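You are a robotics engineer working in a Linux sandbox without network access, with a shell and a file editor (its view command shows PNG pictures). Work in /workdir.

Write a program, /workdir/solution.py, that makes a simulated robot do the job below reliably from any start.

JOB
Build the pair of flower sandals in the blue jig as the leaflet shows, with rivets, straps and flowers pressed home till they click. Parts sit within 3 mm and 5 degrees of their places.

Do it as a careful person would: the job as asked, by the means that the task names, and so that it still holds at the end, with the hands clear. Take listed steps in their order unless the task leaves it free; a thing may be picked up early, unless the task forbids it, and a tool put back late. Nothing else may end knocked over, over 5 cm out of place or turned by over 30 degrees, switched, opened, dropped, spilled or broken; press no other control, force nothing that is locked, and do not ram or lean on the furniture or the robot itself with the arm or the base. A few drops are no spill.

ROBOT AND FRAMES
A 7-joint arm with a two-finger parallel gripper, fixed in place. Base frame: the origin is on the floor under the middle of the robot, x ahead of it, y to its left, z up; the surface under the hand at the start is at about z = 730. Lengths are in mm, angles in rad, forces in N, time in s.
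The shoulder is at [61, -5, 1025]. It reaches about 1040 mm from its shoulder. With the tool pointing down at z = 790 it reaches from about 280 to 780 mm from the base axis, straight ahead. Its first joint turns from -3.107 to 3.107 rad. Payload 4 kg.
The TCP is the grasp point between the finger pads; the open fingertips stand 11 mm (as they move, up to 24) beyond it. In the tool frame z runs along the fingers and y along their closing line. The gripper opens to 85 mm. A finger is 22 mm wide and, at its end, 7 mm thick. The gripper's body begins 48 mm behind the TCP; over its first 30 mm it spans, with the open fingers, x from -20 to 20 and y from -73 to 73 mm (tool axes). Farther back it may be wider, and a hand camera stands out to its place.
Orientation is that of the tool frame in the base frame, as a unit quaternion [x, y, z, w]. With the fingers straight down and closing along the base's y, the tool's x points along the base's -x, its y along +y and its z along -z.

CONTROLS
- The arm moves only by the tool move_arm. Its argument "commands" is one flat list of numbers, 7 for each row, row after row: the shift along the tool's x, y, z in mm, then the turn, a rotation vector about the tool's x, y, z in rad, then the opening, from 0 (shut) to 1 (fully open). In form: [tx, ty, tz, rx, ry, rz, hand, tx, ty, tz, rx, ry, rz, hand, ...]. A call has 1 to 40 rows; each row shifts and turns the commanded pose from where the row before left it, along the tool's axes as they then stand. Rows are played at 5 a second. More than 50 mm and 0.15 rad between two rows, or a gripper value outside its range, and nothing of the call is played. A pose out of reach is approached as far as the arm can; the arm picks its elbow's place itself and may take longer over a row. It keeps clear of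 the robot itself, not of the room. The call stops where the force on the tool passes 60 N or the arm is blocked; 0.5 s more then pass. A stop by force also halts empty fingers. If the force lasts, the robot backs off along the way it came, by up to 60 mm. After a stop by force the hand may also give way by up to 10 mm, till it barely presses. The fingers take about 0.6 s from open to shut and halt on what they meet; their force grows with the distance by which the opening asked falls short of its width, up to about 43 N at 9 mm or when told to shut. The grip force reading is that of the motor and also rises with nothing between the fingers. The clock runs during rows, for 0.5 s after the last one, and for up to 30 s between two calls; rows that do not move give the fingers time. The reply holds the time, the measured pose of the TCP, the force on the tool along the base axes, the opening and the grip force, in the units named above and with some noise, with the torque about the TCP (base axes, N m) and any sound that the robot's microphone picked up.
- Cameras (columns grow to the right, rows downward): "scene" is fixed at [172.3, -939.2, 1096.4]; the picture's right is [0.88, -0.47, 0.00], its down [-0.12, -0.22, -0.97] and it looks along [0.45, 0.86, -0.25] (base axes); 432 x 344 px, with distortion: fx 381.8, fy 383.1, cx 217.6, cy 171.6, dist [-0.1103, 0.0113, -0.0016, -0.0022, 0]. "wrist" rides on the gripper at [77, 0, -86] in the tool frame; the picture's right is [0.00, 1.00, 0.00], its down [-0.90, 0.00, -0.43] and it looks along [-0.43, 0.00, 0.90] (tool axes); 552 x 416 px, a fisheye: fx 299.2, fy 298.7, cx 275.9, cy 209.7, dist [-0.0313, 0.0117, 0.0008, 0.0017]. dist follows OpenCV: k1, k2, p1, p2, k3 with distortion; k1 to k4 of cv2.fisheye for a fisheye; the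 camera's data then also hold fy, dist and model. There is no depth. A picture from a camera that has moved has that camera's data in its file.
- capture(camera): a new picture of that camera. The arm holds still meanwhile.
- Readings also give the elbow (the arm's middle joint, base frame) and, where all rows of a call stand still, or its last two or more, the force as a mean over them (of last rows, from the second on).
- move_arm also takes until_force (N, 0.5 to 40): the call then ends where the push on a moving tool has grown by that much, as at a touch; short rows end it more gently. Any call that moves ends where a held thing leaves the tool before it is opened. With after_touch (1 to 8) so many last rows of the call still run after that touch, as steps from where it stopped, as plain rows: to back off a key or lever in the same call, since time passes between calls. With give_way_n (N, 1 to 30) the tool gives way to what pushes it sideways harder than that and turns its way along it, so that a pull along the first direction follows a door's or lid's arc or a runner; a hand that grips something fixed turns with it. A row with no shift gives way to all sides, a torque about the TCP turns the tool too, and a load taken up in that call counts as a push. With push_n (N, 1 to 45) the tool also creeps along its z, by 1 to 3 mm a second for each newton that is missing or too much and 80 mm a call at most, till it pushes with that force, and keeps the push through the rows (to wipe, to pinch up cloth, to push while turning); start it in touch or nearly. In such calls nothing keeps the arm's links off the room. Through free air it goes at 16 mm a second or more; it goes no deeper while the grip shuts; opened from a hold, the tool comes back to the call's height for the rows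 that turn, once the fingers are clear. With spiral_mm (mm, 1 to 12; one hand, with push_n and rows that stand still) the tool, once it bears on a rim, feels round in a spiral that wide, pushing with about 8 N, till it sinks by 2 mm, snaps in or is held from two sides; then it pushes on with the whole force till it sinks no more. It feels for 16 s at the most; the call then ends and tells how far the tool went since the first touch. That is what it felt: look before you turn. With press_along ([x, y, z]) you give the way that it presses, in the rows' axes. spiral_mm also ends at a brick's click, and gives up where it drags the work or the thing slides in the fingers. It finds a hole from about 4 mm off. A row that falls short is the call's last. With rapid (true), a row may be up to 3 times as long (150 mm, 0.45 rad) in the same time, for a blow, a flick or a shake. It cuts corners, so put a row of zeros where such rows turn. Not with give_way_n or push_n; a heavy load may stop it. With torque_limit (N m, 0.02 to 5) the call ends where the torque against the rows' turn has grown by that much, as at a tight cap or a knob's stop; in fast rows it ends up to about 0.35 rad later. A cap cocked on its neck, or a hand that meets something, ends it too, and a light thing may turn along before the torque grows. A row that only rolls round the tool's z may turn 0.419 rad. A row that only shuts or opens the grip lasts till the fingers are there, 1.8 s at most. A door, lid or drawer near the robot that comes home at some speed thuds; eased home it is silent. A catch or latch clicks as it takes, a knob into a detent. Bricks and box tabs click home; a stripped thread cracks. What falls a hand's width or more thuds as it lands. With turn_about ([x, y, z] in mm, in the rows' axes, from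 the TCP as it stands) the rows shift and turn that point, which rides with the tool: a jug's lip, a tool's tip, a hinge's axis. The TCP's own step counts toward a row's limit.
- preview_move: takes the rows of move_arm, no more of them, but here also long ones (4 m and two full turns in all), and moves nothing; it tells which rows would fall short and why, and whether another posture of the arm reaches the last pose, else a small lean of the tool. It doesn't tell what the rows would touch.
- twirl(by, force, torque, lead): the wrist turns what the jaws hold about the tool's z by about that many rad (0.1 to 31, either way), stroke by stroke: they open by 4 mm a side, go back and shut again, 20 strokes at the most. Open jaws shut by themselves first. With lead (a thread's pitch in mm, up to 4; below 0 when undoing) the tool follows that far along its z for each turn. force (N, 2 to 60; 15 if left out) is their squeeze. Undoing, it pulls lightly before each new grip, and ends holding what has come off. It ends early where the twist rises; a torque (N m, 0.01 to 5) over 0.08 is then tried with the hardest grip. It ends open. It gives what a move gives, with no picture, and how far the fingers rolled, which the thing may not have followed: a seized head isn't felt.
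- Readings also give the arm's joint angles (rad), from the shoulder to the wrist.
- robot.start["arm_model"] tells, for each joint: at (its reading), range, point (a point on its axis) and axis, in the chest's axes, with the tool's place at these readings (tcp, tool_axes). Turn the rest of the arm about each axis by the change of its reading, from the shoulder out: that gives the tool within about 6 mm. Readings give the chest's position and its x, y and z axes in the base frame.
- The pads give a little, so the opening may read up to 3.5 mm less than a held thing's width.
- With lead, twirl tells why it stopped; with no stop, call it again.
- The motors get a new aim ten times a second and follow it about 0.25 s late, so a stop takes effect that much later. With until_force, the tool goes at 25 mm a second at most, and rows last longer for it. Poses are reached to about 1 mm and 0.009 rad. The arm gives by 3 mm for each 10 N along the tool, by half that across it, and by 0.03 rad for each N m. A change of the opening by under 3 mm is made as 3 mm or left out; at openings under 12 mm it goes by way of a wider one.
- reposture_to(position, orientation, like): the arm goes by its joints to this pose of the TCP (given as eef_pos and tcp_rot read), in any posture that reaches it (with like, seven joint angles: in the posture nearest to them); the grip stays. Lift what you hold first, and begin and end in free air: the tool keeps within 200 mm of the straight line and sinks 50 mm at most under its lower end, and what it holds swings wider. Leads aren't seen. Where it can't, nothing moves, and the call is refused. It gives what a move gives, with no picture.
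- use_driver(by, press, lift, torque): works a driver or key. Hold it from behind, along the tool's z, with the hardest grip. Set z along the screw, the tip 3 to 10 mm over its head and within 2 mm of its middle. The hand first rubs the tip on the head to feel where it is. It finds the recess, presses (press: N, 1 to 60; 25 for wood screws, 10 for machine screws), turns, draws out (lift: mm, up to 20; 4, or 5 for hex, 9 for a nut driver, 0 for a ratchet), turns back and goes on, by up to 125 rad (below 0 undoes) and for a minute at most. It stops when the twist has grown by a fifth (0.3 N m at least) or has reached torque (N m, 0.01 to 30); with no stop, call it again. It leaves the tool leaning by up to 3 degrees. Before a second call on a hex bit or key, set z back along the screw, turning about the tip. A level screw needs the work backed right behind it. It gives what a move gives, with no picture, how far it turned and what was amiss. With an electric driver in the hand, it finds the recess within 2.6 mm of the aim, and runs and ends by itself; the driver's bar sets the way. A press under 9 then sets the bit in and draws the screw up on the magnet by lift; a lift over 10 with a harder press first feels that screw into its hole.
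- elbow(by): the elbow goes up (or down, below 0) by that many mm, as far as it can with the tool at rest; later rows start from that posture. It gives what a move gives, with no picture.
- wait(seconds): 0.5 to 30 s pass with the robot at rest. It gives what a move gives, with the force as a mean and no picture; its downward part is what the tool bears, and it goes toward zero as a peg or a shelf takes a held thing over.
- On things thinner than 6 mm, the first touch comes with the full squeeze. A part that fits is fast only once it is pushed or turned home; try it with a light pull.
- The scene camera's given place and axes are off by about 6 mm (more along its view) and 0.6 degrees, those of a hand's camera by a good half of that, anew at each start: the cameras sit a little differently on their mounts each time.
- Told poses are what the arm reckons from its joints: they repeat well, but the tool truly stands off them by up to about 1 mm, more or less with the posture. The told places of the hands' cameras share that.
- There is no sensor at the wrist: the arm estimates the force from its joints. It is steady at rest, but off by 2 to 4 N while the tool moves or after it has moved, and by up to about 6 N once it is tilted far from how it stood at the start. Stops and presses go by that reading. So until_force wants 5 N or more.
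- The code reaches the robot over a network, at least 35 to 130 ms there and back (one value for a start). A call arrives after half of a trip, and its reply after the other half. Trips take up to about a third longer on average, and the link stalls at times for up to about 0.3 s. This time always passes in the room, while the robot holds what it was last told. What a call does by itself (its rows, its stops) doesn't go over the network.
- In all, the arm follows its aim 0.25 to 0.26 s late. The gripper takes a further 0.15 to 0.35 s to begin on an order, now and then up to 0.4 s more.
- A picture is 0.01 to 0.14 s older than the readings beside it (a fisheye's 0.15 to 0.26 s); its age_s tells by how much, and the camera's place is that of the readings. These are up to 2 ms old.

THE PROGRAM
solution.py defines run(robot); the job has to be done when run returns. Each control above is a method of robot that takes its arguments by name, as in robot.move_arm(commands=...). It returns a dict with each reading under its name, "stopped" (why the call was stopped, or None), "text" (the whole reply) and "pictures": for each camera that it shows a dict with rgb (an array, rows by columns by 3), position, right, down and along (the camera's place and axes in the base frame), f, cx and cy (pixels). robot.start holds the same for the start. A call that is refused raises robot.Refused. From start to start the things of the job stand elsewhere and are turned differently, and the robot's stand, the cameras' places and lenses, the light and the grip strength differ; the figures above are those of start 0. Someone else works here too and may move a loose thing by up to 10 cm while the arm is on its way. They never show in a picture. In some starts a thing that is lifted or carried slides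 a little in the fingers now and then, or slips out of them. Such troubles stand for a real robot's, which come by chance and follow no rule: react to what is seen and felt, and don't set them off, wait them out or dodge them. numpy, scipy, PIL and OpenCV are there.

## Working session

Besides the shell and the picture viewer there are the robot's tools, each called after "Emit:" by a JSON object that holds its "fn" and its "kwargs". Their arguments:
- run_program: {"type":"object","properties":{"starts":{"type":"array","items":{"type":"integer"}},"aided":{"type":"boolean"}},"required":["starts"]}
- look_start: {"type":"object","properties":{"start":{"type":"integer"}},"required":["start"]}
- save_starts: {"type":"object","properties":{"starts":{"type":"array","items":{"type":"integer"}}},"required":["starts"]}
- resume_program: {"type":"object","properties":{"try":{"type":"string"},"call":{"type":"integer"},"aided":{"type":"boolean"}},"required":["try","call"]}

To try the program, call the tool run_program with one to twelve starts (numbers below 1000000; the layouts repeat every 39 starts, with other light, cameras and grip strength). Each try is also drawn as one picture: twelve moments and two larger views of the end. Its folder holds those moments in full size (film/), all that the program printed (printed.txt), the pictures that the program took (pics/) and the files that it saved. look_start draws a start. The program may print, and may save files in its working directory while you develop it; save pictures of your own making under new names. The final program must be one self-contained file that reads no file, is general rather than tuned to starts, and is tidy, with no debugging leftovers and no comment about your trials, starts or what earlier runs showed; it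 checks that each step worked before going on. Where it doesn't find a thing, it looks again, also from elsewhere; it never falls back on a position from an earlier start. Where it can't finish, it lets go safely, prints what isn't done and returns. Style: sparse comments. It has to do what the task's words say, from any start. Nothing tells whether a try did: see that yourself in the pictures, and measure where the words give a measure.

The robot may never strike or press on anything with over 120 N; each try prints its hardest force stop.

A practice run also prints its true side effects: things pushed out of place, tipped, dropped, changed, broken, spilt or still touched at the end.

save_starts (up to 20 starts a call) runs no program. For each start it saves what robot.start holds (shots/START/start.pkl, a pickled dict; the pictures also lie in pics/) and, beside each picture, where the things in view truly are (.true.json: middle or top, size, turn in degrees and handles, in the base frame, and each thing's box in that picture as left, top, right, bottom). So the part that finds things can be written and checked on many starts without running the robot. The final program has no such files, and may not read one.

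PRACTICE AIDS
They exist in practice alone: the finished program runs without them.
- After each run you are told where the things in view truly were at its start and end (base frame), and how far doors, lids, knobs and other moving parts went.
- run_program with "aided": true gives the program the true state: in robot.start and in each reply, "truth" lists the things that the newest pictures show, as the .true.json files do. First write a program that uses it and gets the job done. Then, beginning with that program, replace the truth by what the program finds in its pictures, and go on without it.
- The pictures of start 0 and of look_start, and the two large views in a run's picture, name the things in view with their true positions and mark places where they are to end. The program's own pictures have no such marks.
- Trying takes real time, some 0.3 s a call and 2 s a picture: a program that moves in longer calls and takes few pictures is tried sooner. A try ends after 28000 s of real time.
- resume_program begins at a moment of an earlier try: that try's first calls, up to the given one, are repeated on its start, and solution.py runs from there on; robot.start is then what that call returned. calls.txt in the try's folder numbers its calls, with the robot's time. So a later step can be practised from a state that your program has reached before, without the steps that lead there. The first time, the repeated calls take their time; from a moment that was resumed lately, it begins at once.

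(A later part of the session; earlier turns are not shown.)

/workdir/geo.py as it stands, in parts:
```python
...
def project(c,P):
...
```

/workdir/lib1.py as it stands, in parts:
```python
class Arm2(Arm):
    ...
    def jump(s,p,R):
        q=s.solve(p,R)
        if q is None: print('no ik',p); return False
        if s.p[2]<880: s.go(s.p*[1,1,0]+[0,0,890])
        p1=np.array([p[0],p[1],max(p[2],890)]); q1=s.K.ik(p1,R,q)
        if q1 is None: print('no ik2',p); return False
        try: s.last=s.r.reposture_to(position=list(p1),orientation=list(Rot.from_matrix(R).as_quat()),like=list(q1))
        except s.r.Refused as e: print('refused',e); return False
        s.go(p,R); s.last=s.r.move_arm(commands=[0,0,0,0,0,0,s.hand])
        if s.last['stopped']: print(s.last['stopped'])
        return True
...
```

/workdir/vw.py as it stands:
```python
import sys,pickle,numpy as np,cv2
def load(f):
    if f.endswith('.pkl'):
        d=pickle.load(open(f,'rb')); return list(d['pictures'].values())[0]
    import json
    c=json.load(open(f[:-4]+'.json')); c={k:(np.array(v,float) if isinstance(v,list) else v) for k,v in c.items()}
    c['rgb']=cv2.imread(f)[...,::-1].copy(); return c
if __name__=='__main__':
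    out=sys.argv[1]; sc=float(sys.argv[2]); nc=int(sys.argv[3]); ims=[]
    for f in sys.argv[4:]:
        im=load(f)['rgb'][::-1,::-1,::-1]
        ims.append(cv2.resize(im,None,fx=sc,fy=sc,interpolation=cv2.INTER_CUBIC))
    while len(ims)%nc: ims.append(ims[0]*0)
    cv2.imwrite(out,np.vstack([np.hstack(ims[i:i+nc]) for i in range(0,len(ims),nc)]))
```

Emit:
{"fn": "run_program", "kwargs": {"starts": [1], "aided": true}}

```text
start 1: the program ran to its end; ended at 478 s after 266 calls; force stops 0; side effects: none; picture: runs/005_start1/film.png
truly, at the start (base frame, mm): left outsole middle [585.0, 225.0, 755.0], turned -90.0 degrees; left midsole middle [585.0, 325.0, 743.0], turned -90.0 degrees; left footbed middle [585.0, 425.0, 743.0], turned -90.0 degrees; heel cushion middle [370.0, 110.0, 749.0], turned -90.0 degrees; right outsole middle [585.0, -115.0, 755.0], turned -90.0 degrees; right midsole middle [559.0, -205.0, 743.0], turned 93.0 degrees; right footbed middle [378.0, -319.0, 743.0], turned -10.0 degrees; heel cushion middle [370.0, 0.0, 749.0], turned -90.0 degrees; sole rivet middle [460.0, 121.0, 743.0], turned -176.0 degrees; sole rivet middle [389.0, 150.0, 743.0], turned 78.0 degrees; toe strap middle [384.0, 55.0, 748.0], turned 170.0 degrees; flower button middle [338.0, 328.0, 745.0], turned 97.0 degrees; instep strap middle [332.0, 283.0, 747.0], turned -19.0 degrees; heel strap middle [446.0, 454.0, 747.0], turned 14.0 degrees; sole rivet middle [453.0, 208.0, 743.0], turned -158.0 degrees; sole rivet middle [398.0, -40.0, 743.0], turned -33.0 degrees
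truly, at the end (base frame, mm): left outsole middle [585.0, 225.0, 755.0], turned -90.0 degrees; left midsole middle [585.0, 325.0, 743.0], turned -90.0 degrees; left footbed middle [585.0, 425.0, 743.0], turned -90.0 degrees; heel cushion middle [370.0, 110.0, 749.0], turned -90.0 degrees; right outsole middle [585.0, -115.0, 755.0], turned -90.0 degrees; right midsole middle [559.0, -205.0, 743.0], turned 93.0 degrees; right footbed middle [378.0, -319.0, 743.0], turned -10.0 degrees; heel cushion middle [370.0, 0.0, 749.0], turned -90.0 degrees; sole rivet middle [460.0, 121.0, 743.0], turned -176.0 degrees; sole rivet middle [389.0, 150.0, 743.0], turned 78.0 degrees; toe strap middle [384.0, 55.0, 748.0], turned 170.0 degrees; flower button middle [338.0, 328.0, 745.0], turned 97.0 degrees; instep strap middle [332.0, 283.0, 747.0], turned -19.0 degrees; heel strap middle [446.0, 454.0, 747.0], turned 14.0 degrees; sole rivet middle [453.0, 208.0, 743.0], turned -158.0 degrees; toe strap middle [438.0, -116.0, 748.0], turned -109.0 degrees
25. 115. 897.]
jig4 [585.  22. 830.] [585.  55. 940.]
jig5 [585.  63. 811.] [585. 140. 897.]
jig6 [561.  31. 830.] [585.  55. 940.]
jig7 [591.  61. 811.] [645. 115. 897.]
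jig8 [552.  55. 830.] [585.  55. 940.]
jig9 [593.  55. 811.] [670.  55. 897.]
jig10 [561.  79. 830.] [585.  55. 940.]
jig11 [591.  49. 811.] [645.  -5. 897.]
jig12 [585.  88. 830.] [585.  55. 940.]
jig13 [585.  47. 811.] [585. -30. 897.]
jig14 [609.  79. 830.] [585.  55. 940.]
jig15 [579.  49. 811.] [525.  -5. 897.]
fb0 [ 411. -325.  802.] [ 378. -319.  912.]
fb1 [ 394. -322.  801.] [ 284. -302.  827.]
fb2 [ 378. -352.  802.] [ 378. -319.  912.]
fb3 [ 378. -336.  801.] [ 378. -223.  827.]
fb4 [ 345. -319.  802.] [ 378. -319.  912.]
fb5 [ 361. -319.  801.] [ 474. -319.  827.]
fb6 [ 378. -286.  802.] [ 378. -319.  912.]
fb7 [ 378. -302.  801.] [ 378. -415.  827.]
no ik [617.93249231 319.19311306 801.51592416]
mid1 [601. 322. 801.] [491. 342. 827.]
mid2 [585. 292. 802.] [585. 325. 912.]
no ik2 [585.         308.35327445 801.066761  ]
mid4 [552. 325. 802.] [585. 325. 912.]
no ik [568.35327445 325.         801.066761  ]
no ik2 [585.         358.44052909 801.51592416]
mid7 [585. 342. 801.] [585. 229. 827.]
no ik2 [617.93249231 219.19311306 804.51592416]
out1 [601. 222. 804.] [491. 242. 830.]
out2 [585. 192. 805.] [585. 225. 915.]
out3 [585. 208. 804.] [585. 321. 830.]
out4 [552. 225. 805.] [585. 225. 915.]
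no ik [568.35327445 225.         804.066761  ]
out6 [585. 258. 805.] [585. 225. 915.]
out7 [585. 242. 804.] [585. 129. 830.]
toe0 [417.  49. 803.] [384.  55. 913.]
no ik [400.39382438  52.10932644 802.066761  ]
toe2 [384.  22. 803.] [384.  55. 913.]
toe3 [384.  38. 802.] [384. 151. 828.]
no ik [350.55947091  55.         802.51592416]
toe5 [367.  55. 802.] [480.  55. 828.]
toe6 [384.  88. 803.] [384.  55. 913.]
toe7 [384.  72. 802.] [384. -41. 828.]
ins0 [365. 277. 802.] [332. 283. 912.]
ins1 [348. 280. 801.] [238. 300. 827.]
ins2 [332. 250. 802.] [332. 283. 912.]
ins3 [332. 266. 801.] [332. 379. 827.]
ins4 [299. 283. 802.] [332. 283. 912.]
ins5 [315. 283. 801.] [428. 283. 827.]
ins6 [332. 316. 802.] [332. 283. 912.]
ins7 [332. 300. 801.] [332. 187. 827.]
heel0 [479. 448. 802.] [446. 454. 912.]
heel1 [462. 451. 801.] [352. 471. 827.]
heel2 [446. 421. 802.] [446. 454. 912.]
no ik2 [446.         437.35327445 801.066761  ]
heel4 [413. 454. 802.] [446. 454. 912.]
no ik2 [429.35327445 454.         801.066761  ]
no ik2 [446.         487.44052909 801.51592416]
heel7 [446. 471. 801.] [446. 358. 827.]
```

```bash
cd /workdir; cat > crops.py <<'E'
from vw import *; from geo import *; import os
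def virt(c,tgt,half,n):
    # pinhole crop centred on tgt, world-up pointing up
    tgt=np.array(tgt,float); f=tgt-c['position']; D=np.linalg.norm(f); f/=D
    up=np.array([0,0,1.]) if f[2]>-.97 else np.array([1.,0,0])
    r=np.cross(f,up); r/=np.linalg.norm(r); d=np.cross(f,r)
    g=(np.arange(n)-(n-1)/2)*2*half/n
    P=tgt+g[None,:,None]*r+g[:,None,None]*d
    uv=project(c,P).astype(np.float32)
    return cv2.remap(c['rgb'],uv[...,0],uv[...,1],cv2.INTER_LANCZOS4)[...,::-1].copy(),(tgt,r,d,2*half/n,n)
def grid(ims,nc,out):
    ims=list(ims)
    while len(ims)%nc: ims.append(ims[0]*0)
    cv2.imwrite(out,np.vstack([np.hstack(ims[i:i+nc]) for i in range(0,len(ims),nc)]))
if __name__=='__main__':
    R='runs/005_start1/'
    ims=[]
    for nm,t in (('toe',[384,55,748]),('ins',[332,283,747]),('heel',[446,454,747])):
        k=0
        for i in ([0,2,3,5,7] if nm=='toe' else [0,1,3,5,7] if nm=='ins' else [0,1,2,4,7]):
            im,_=virt(load(R+f'{nm}{i}.pkl'),t,38,380); cv2.putText(im,f'{nm}{i}',(5,20),0,.7,(0,255,0),2); ims.append(im)
    grid(ims,5,'v/a.png')
E
python3 crops.py
```

```text
(no output)
```

View /workdir/v/a.png

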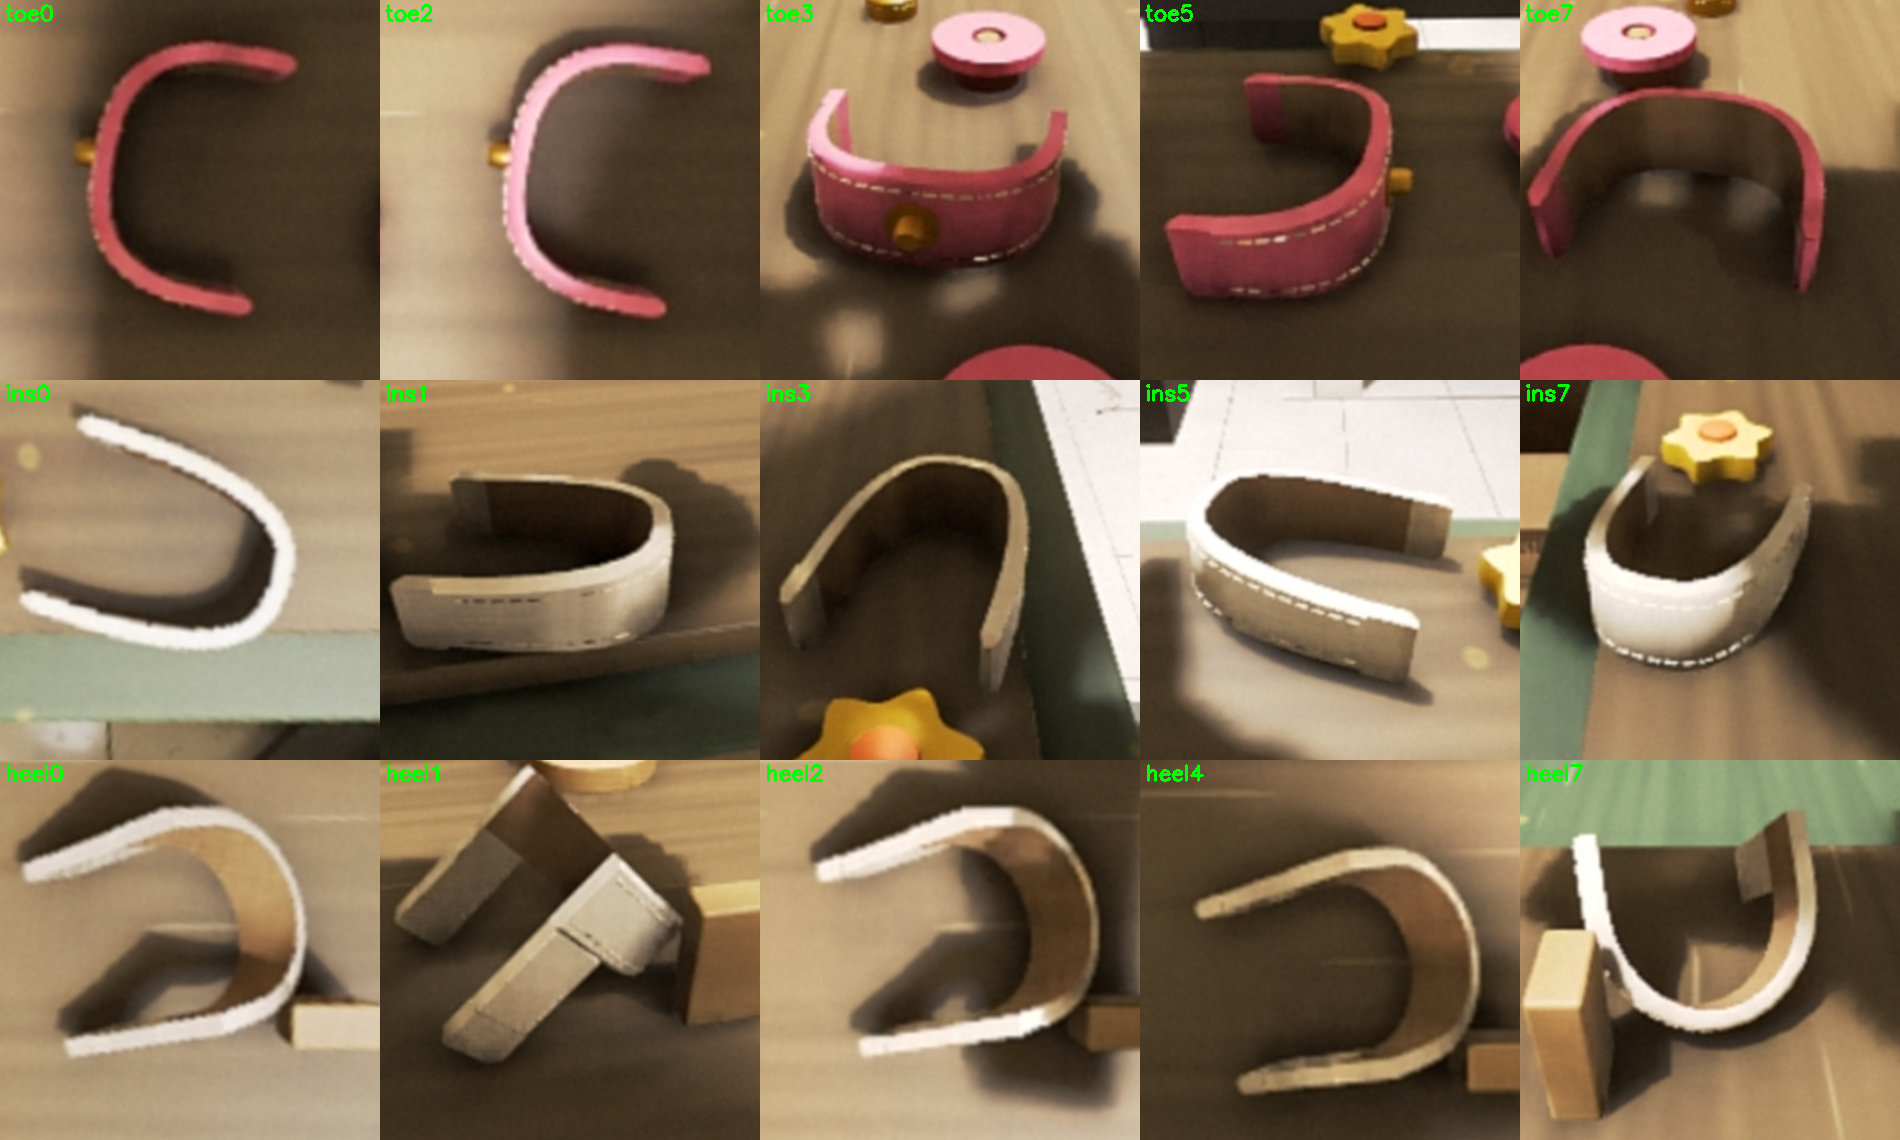

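```bash
cd /workdir; cat > o1.py <<'E'
from crops import *
R='runs/005_start1/'
def oth(c,ctr,yaw,z,hl,hw,res):
    # image right = +u (toe), up = +v (left)
    u=np.arange(-hl,hl,res)+res/2; v=np.arange(hw,-hw,-res)-res/2
    U,V=np.meshgrid(u,v); a=np.radians(yaw)
    P=np.stack([ctr[0]+U*np.cos(a)-V*np.sin(a),ctr[1]+U*np.sin(a)+V*np.cos(a),np.full_like(U,z)],-1)
    uv=project(c,P).astype(np.float32)
    im=cv2.remap(c['rgb'],uv[...,0],uv[...,1],cv2.INTER_LANCZOS4)[...,::-1].copy()
    for x in np.arange(-int(hl/10)*10,hl,10):
        for y in np.arange(-int(hw/10)*10,hw,10):
            cv2.circle(im,(int((x+hl)/res),int((hw-y)/res)),3 if x==0 or y==0 else 1,(255,0,0),-1)
    return im
if __name__=='__main__':
    a=oth(load(R+'fb2.pkl'),(378,-319),80,747,75,40,1/6)
    b=oth(load(R+'mid2.pkl'),(585,325),0,747,75,40,1/6)
    c=oth(load(R+'jig12.pkl'),(585,55),0,753,112.5,120,1/4)
    d=np.hstack([virt(load(R+f),t,45,450)[0] for f,t in (('out1.pkl',[585-36,225,755]),('out3.pkl',[585-36,225,755]),('jig13.pkl',[525,0,750]),('toe3.pkl',[370,0,745]))])
    cv2.imwrite('v/a.png',np.vstack([np.hstack([np.vstack([a,b]),c]),d]))
E
python3 o1.py
```

```text
(no output)
```

View /workdir/v/a.png

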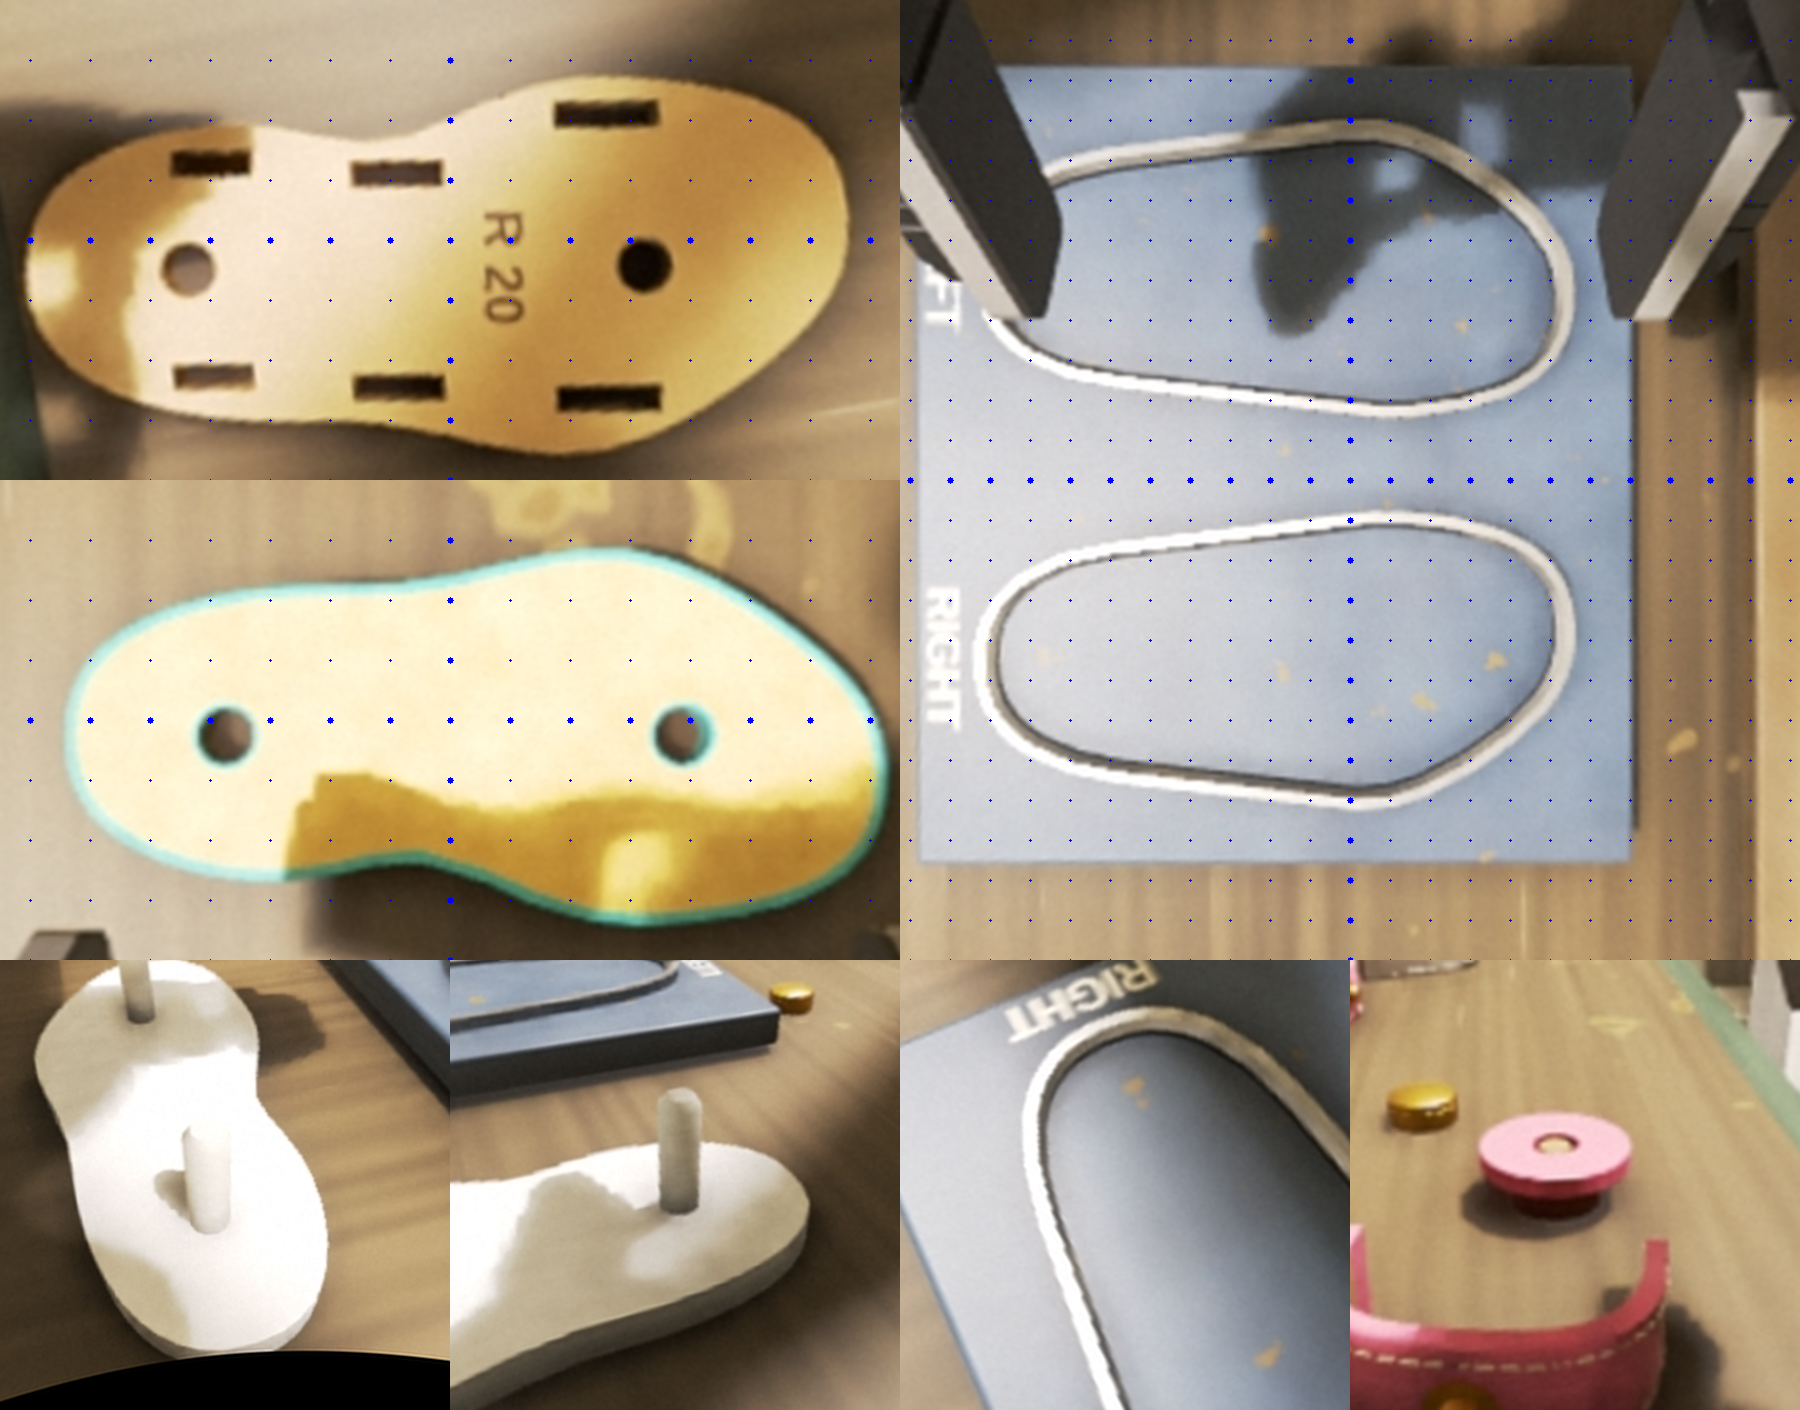

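```bash
cd /workdir; mkdir -p src; cat > src/a_geom.py <<'E'
"""Builds the pair of flower sandals in the jig, guided by the hand camera."""
import itertools

import cv2
import numpy as np
from scipy import ndimage
from scipy.interpolate import CubicSpline
from scipy.spatial.transform import Rotation

EX, EY, EZ = np.eye(3)


# ---------------------------------------------------------------- poses

def unit(v):
    v = np.asarray(v, float)
    return v / np.maximum(np.linalg.norm(v, axis=-1, keepdims=True), 1e-12)


def cross(a, b):
    return a[..., [1, 2, 0]] * b[..., [2, 0, 1]] - a[..., [2, 0, 1]] * b[..., [1, 2, 0]]


def rotation(w):
    angle = np.sqrt(np.dot(w, w))
    if angle < 1e-12:
        return np.eye(3)
    x, y, z = np.asarray(w) / angle
    K = np.array([[0, -z, y], [z, 0, -x], [-y, x, 0]])
    return np.eye(3) + np.sin(angle) * K + (1 - np.cos(angle)) * K @ K


def rotvec(R):
    return Rotation.from_matrix(R).as_rotvec()


def pose(p=(0, 0, 0), R=None):
    T = np.eye(4)
    T[:3, 3] = p
    if R is not None:
        T[:3, :3] = R
    return T


def shift(x=0.0, y=0.0, z=0.0):
    return pose((x, y, z))


def turn(axis, degrees):
    return pose(R=rotation(np.radians(degrees) * np.asarray(axis, float)))


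def inv(T):
    return pose(-T[:3, :3].T @ T[:3, 3], T[:3, :3].T)


def apply(T, P):
    return np.asarray(P, float) @ T[:3, :3].T + T[:3, 3]


def nudge(T, d):
    """T shifted by d[:3] and turned about its own origin by d[3:], in outer axes."""
    return pose(T[:3, 3] + d[:3], rotation(d[3:]) @ T[:3, :3])


def gap(A, B):
    """The nudge that takes A to B."""
    return np.r_[B[:3, 3] - A[:3, 3], rotvec(B[:3, :3] @ A[:3, :3].T)]


def apart(A, B):
    d = gap(A, B)
    return np.linalg.norm(d[:3]), np.degrees(np.linalg.norm(d[3:]))


def heading(v):
    return np.degrees(np.arctan2(v[1], v[0]))


def tilt(T):
    return np.degrees(np.arccos(np.clip(T[2, 2], -1, 1)))


def bearing(degrees):
    return np.array([np.cos(np.radians(degrees)), np.sin(np.radians(degrees)), 0.0])


E
cat > src/b_mesh.py <<'E'
# ---------------------------------------------------------------- meshes

class Mesh:
    """Triangles, with points along the edges that can show in a picture."""

    def __init__(self, solids, spacing=2.0, marks=()):
        verts, tris, edges, count = [], [], [], 0
        for rings, caps in solids:
            rings = np.asarray(rings, float)
            n, m = rings.shape[:2]
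            index = count + np.arange(n * m).reshape(n, m)
            verts += [rings.reshape(-1, 3), rings[[0, -1]].mean(1)]
            count += n * m + 2
            faces = [(index[i, j], index[i, (j + 1) % m], index[i + 1, (j + 1) % m], index[i + 1, j])
                     for i in range(n - 1) for j in range(m)]
            if caps:
                faces += [(index[0, (j + 1) % m], index[0, j], count - 2) for j in range(m)]
                faces += [(index[-1, j], index[-1, (j + 1) % m], count - 1) for j in range(m)]
            V = np.vstack(verts)
            sides = {}
            for f in faces:
                normal = unit(cross(V[f[2]] - V[f[0]], V[f[-1]] - V[f[1]]) if len(f) == 4
                              else cross(V[f[1]] - V[f[0]], V[f[2]] - V[f[0]]))
                tris += [(f[0], f[k], f[k + 1]) for k in range(1, len(f) - 1)]
                for a, b in zip(f, f[1:] + f[:1]):
                    sides.setdefault((min(a, b), max(a, b)), []).append((a, b, normal))
            edges += [(*s[0], s[1][2]) for s in sides.values() if len(s) == 2 and s[0][2] @ s[1][2] < 0.9999]
        for loop in marks:
            loop = np.asarray(loop, float)
            verts.append(loop)
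            for j in range(len(loop)):
                a, b = (j + 1) % len(loop), j
                edges.append((count + a, count + b, EZ, unit(cross(loop[b] - loop[a], -EZ))))
            count += len(loop)
        self.V, self.tris = np.vstack(verts), np.array(tris)
        a, b, n1, n2 = (np.array(c) for c in zip(*edges))
        length = np.linalg.norm(self.V[b] - self.V[a], axis=1)
        reps = np.maximum(1, np.round(length / spacing)).astype(int)
        pick = np.repeat(np.arange(len(a)), reps)
        self.a, self.b, self.n1, self.n2 = a[pick], b[pick], n1[pick], n2[pick]
        self.along = np.concatenate([(np.arange(r) + 0.5) / r for r in reps])[:, None]
        self.weight = np.minimum(1, (length / reps)[pick] / spacing)
        self.sharp = np.sum(self.n1 * self.n2, 1) < 0.5
        self.P = self.V[self.a] * (1 - self.along) + self.V[self.b] * self.along
        self.tangent = unit(self.V[self.b] - self.V[self.a])
        self.centre = (self.V.min(0) + self.V.max(0)) / 2
        self.radius = np.linalg.norm(self.V - self.centre, axis=1).max()

    def hides(self, eye, P, slack=0.6):
        """Which of the points lie behind the mesh as seen from eye, all in its own frame."""
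        A, B, C = (self.V[self.tris[:, k]] - eye for k in range(3))
        N = cross(B - A, C - A)
        depth = np.sum(N * A, 1)
        front = depth < 0
        A, B, C, N, depth = A[front], B[front], C[front], N[front], depth[front]
        D = P - eye
        D = (D * (1 - slack / np.linalg.norm(D, axis=1, keepdims=True))).T
        inside = (cross(A, B) @ D <= 0) & (cross(B, C) @ D <= 0) & (cross(C, A) @ D <= 0)
        return np.any(inside & (N @ D < depth[:, None]), 0)

    def edges_from(self, eye):
        """Indices of the edge points seen from eye, and for each whether its first face shows."""
        D = unit(eye - self.P)
        f1, f2 = np.sum(D * self.n1, 1), np.sum(D * self.n2, 1)
        index = np.flatnonzero((f1 * f2 < 0) | (self.sharp & (f1 + f2 > 0)))
        index = index[~self.hides(eye, self.P[index])]
        return index, f1[index], f2[index]


def ring(xy, z):
    return np.c_[xy, np.full(len(xy), z)]


def circle(radius, at=(0, 0), n=20):
    t = np.arange(n) * 2 * np.pi / n
    return np.c_[np.cos(t), np.sin(t)] * radius + at


def rectangle(x, y, length, width):
    return np.array([[1, -1], [1, 1], [-1, 1], [-1, -1]]) * (length / 2, width / 2) + (x, y)


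def prism(xy, z0, z1):
    return [ring(xy, z0), ring(xy, z1)], True


def lathe(profile, at=(0, 0), n=20):
    return [ring(circle(r, at, n), z) for r, z in profile], True


def smooth(points, n, closed=True):
    points = np.asarray(points, float)
    if closed:
        points = np.vstack([points, points[:1]])
    s = np.r_[0, np.cumsum(np.linalg.norm(np.diff(points, axis=0), axis=1))]
    curve = CubicSpline(s, points, bc_type='periodic' if closed else 'natural')
    return curve(np.linspace(0, s[-1], n, endpoint=not closed))


def normals(xy, closed=True):
    t = unit(np.roll(xy, -1, 0) - np.roll(xy, 1, 0) if closed else np.gradient(xy, axis=0))
    return np.c_[t[:, 1], -t[:, 0]]


def mirrored(xy, side):
    return xy if side > 0 else (xy * (1, -1))[::-1]


E
cat > src/c_view.py <<'E'
# ---------------------------------------------------------------- pictures

class View:
    """A picture of the hand camera, with the tool's pose at that moment."""

    def __init__(self, picture, lens, opening):
        self.lens = lens
        self.focal = np.array([picture['f'], picture['fy']])
        self.centre = np.array([picture['cx'], picture['cy']])
        self.dist = np.asarray(picture['dist'], float)
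        self.tool = lens.told(picture) @ inv(lens.mount)
        self.opening = opening
        self.rgb = cv2.GaussianBlur(np.asarray(picture['rgb'], np.float32), (0, 0), 0.6)
        self.size = np.array(self.rgb.shape[1::-1])
        self.free = self._free_of_hand()

    @property
    def camera(self):
        return self.tool @ self.lens.mount @ self.lens.error

    def _pixels(self, C):
        r = np.hypot(C[..., 0], C[..., 1]) + 1e-9
        t = np.arctan2(r, C[..., 2])
        k, t2 = self.dist, t * t
        scale = t * (1 + t2 * (k[0] + t2 * (k[1] + t2 * (k[2] + t2 * k[3])))) / r
        return C[..., :2] * scale[..., None] * self.focal + self.centre

    def project(self, P):
        return self._pixels(apply(inv(self.camera), P))

    def _free_of_hand(self):
        free = np.zeros(self.size[::-1], np.uint8)
        cv2.circle(free, tuple(int(c) for c in self.centre), int(1.02 * self.focal[0]), 1, -1)
        to_camera = inv(self.lens.mount @ self.lens.error)
        for box in hand_outline(self.opening):
            corners = self._pixels(apply(to_camera, box))
            cv2.fillConvexPoly(free, cv2.convexHull(np.round(corners).astype(np.int32)), 0)
        return cv2.erode(free, np.ones((5, 5), np.uint8), borderValue=0)

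    def shows(self, uv):
        u, v = np.moveaxis(np.clip(np.round(uv), 0, self.size - 1).astype(int), -1, 0)
        return self.free[v, u] > 0

    def sample(self, uv):
        flat = uv.reshape(-1, 2).astype(np.float32)
        n = len(flat)
        flat = np.vstack([flat, np.zeros((-n % 512 + 512, 2), np.float32)]).reshape(-1, 512, 2)
        out = cv2.remap(self.rgb, flat, None, cv2.INTER_LINEAR, borderMode=cv2.BORDER_REPLICATE)
        return out.reshape(-1, 3)[:n].reshape(*uv.shape[:-1], 3)


class Lens:
    """Where the hand camera sits on the tool: as told, and the error found by calibration."""

    def __init__(self, start):
        tool = pose(start['eef_pos'], Rotation.from_quat(start['tcp_rot']).as_matrix())
        self.mount = inv(tool) @ self.told(start['pictures']['wrist'])
        self.error = np.eye(4)

    @staticmethod
    def told(picture):
        axes = np.array([picture['right'], picture['down'], picture['along']], float).T
        return pose(picture['position'], Rotation.from_matrix(axes).as_matrix())


def box_points(x, y, z, n=4):
    return np.array(list(itertools.product(*(np.linspace(*r, n) for r in (x, y, z)))))


def fingertip(opening):
    """How far the fingertips stand beyond the TCP."""
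    return np.interp(opening, [0, 8.4, 21.3, 42.1, 64, 85.3], [24, 24, 23.4, 21.2, 17.2, 11])


def hand_outline(opening):
    h, tip = opening / 2, fingertip(opening)
    boxes = [box_points((-38, 38), (-38, 38), (-75, -58), 7)]
    for s in (1, -1):
        boxes += [box_points((-11, 11), (s * h, s * (h + 7.5)), (tip - 38, tip)),
                  box_points((-8, 8), (s * (h + 6), s * (h + 14)), (tip - 38, tip - 7)),
                  box_points((-14, 14), (s * (h + 4), s * (h + 30)), (tip - 56, tip - 30)),
                  np.vstack([box_points((-20, 20), (s * h, s * (h + 33)), (tip - 50, tip - 36)),
                             box_points((-20, 20), (s * 5, s * (h / 2 + 56)), (-68, -58))])]
    return boxes


E
cat > dev.py <<'E'
import glob,pickle,sys,os,json,time
def srcs(upto='z'):
    return [f for f in sorted(glob.glob('/workdir/src/*.py')) if os.path.basename(f)[0]<=upto]
for f in srcs(os.environ.get('UPTO','z')): exec(compile(open(f).read(),f,'exec'))
def start_of(s): return pickle.load(open(f'/workdir/shots/{s}/start.pkl','rb'))
def pkl_view(f,lens,opening=85.3):
    d=pickle.load(open(f,'rb')); return View(d['pictures']['wrist'],lens,d.get('opening',opening))
def grid(ims,nc,out):
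    ims=list(ims)
    while len(ims)%nc: ims.append(ims[0]*0)
    cv2.imwrite(out,np.vstack([np.hstack(ims[i:i+nc]) for i in range(0,len(ims),nc)]))
def crop(v,ctr,half,n=380,pts=(),text=''):
    c=v.project(np.array(ctr,float)); D=np.linalg.norm(ctr-v.camera[:3,3]); h=half/D*v.focal[0]; k=n/2/h
    M=np.array([[-k,0,n/2+k*c[0]],[0,-k,n/2+k*c[1]]])
    im=cv2.warpAffine(np.clip(v.rgb,0,255).astype(np.uint8)[...,::-1],M,(n,n),flags=cv2.INTER_CUBIC)
    for uv,col in pts:
        for q in np.asarray(uv).reshape(-1,2)@M[:,:2].T+M[:,2]:
            if np.abs(q).max()<3000: cv2.circle(im,(int(q[0]*16),int(q[1]*16)),16,col,-1,cv2.LINE_AA,4)
    cv2.putText(im,text,(4,16),0,.5,(0,255,255),1)
    return im
def outline(v,mesh,T):
    i,_,_=mesh.edges_from(apply(inv(T),v.camera[:3,3])); uv=v.project(apply(T,mesh.P[i])); return uv[v.shows(uv)]
np.set_printoptions(precision=2,suppress=True,linewidth=170)
E
cat > t1.py <<'E'
from dev import *
for s in (0,1,2,3,4): print(Lens(start_of(s)).mount[:3].ravel().round(4).tolist())
L=Lens(start_of(1)); ims=[]
for h,o in (('1',85.3),('0.75',64),('0.5',42.1),('0.25',21.3),('0.1',8.4),('0',0)):
    v=pkl_view(f'runs/004_start1/h{h}.pkl',L,o); im=(255*(v.rgb/255)**.5).astype(np.uint8)[...,::-1].copy()
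    cs,_=cv2.findContours(v.free,cv2.RETR_LIST,cv2.CHAIN_APPROX_NONE); cv2.drawContours(im,cs,-1,(0,255,0),1); ims.append(im[::-1,::-1][:240])
grid(ims,3,'v/a.png')
E
python3 t1.py
```

```text
[0.0018, -0.9023, -0.4311, 76.8503, 1.0, 0.0025, -0.0011, 1.0662, 0.0021, -0.4311, 0.9023, -86.291]
[0.0005, -0.9028, -0.4301, 76.6974, 1.0, 0.0003, 0.0006, 1.3534, -0.0004, -0.4301, 0.9028, -86.6]
[0.002, -0.9014, -0.433, 76.8515, 1.0, 0.0016, 0.0012, 1.1666, -0.0004, -0.433, 0.9014, -86.4908]
[0.0005, -0.9028, -0.4301, 76.8, 1.0, 0.0001, 0.0008, 1.2, -0.0006, -0.4301, 0.9028, -86.1]
[0.0006, -0.9024, -0.4309, 76.8026, 1.0, 0.0008, -0.0002, 1.2464, 0.0005, -0.4309, 0.9024, -86.2]
```

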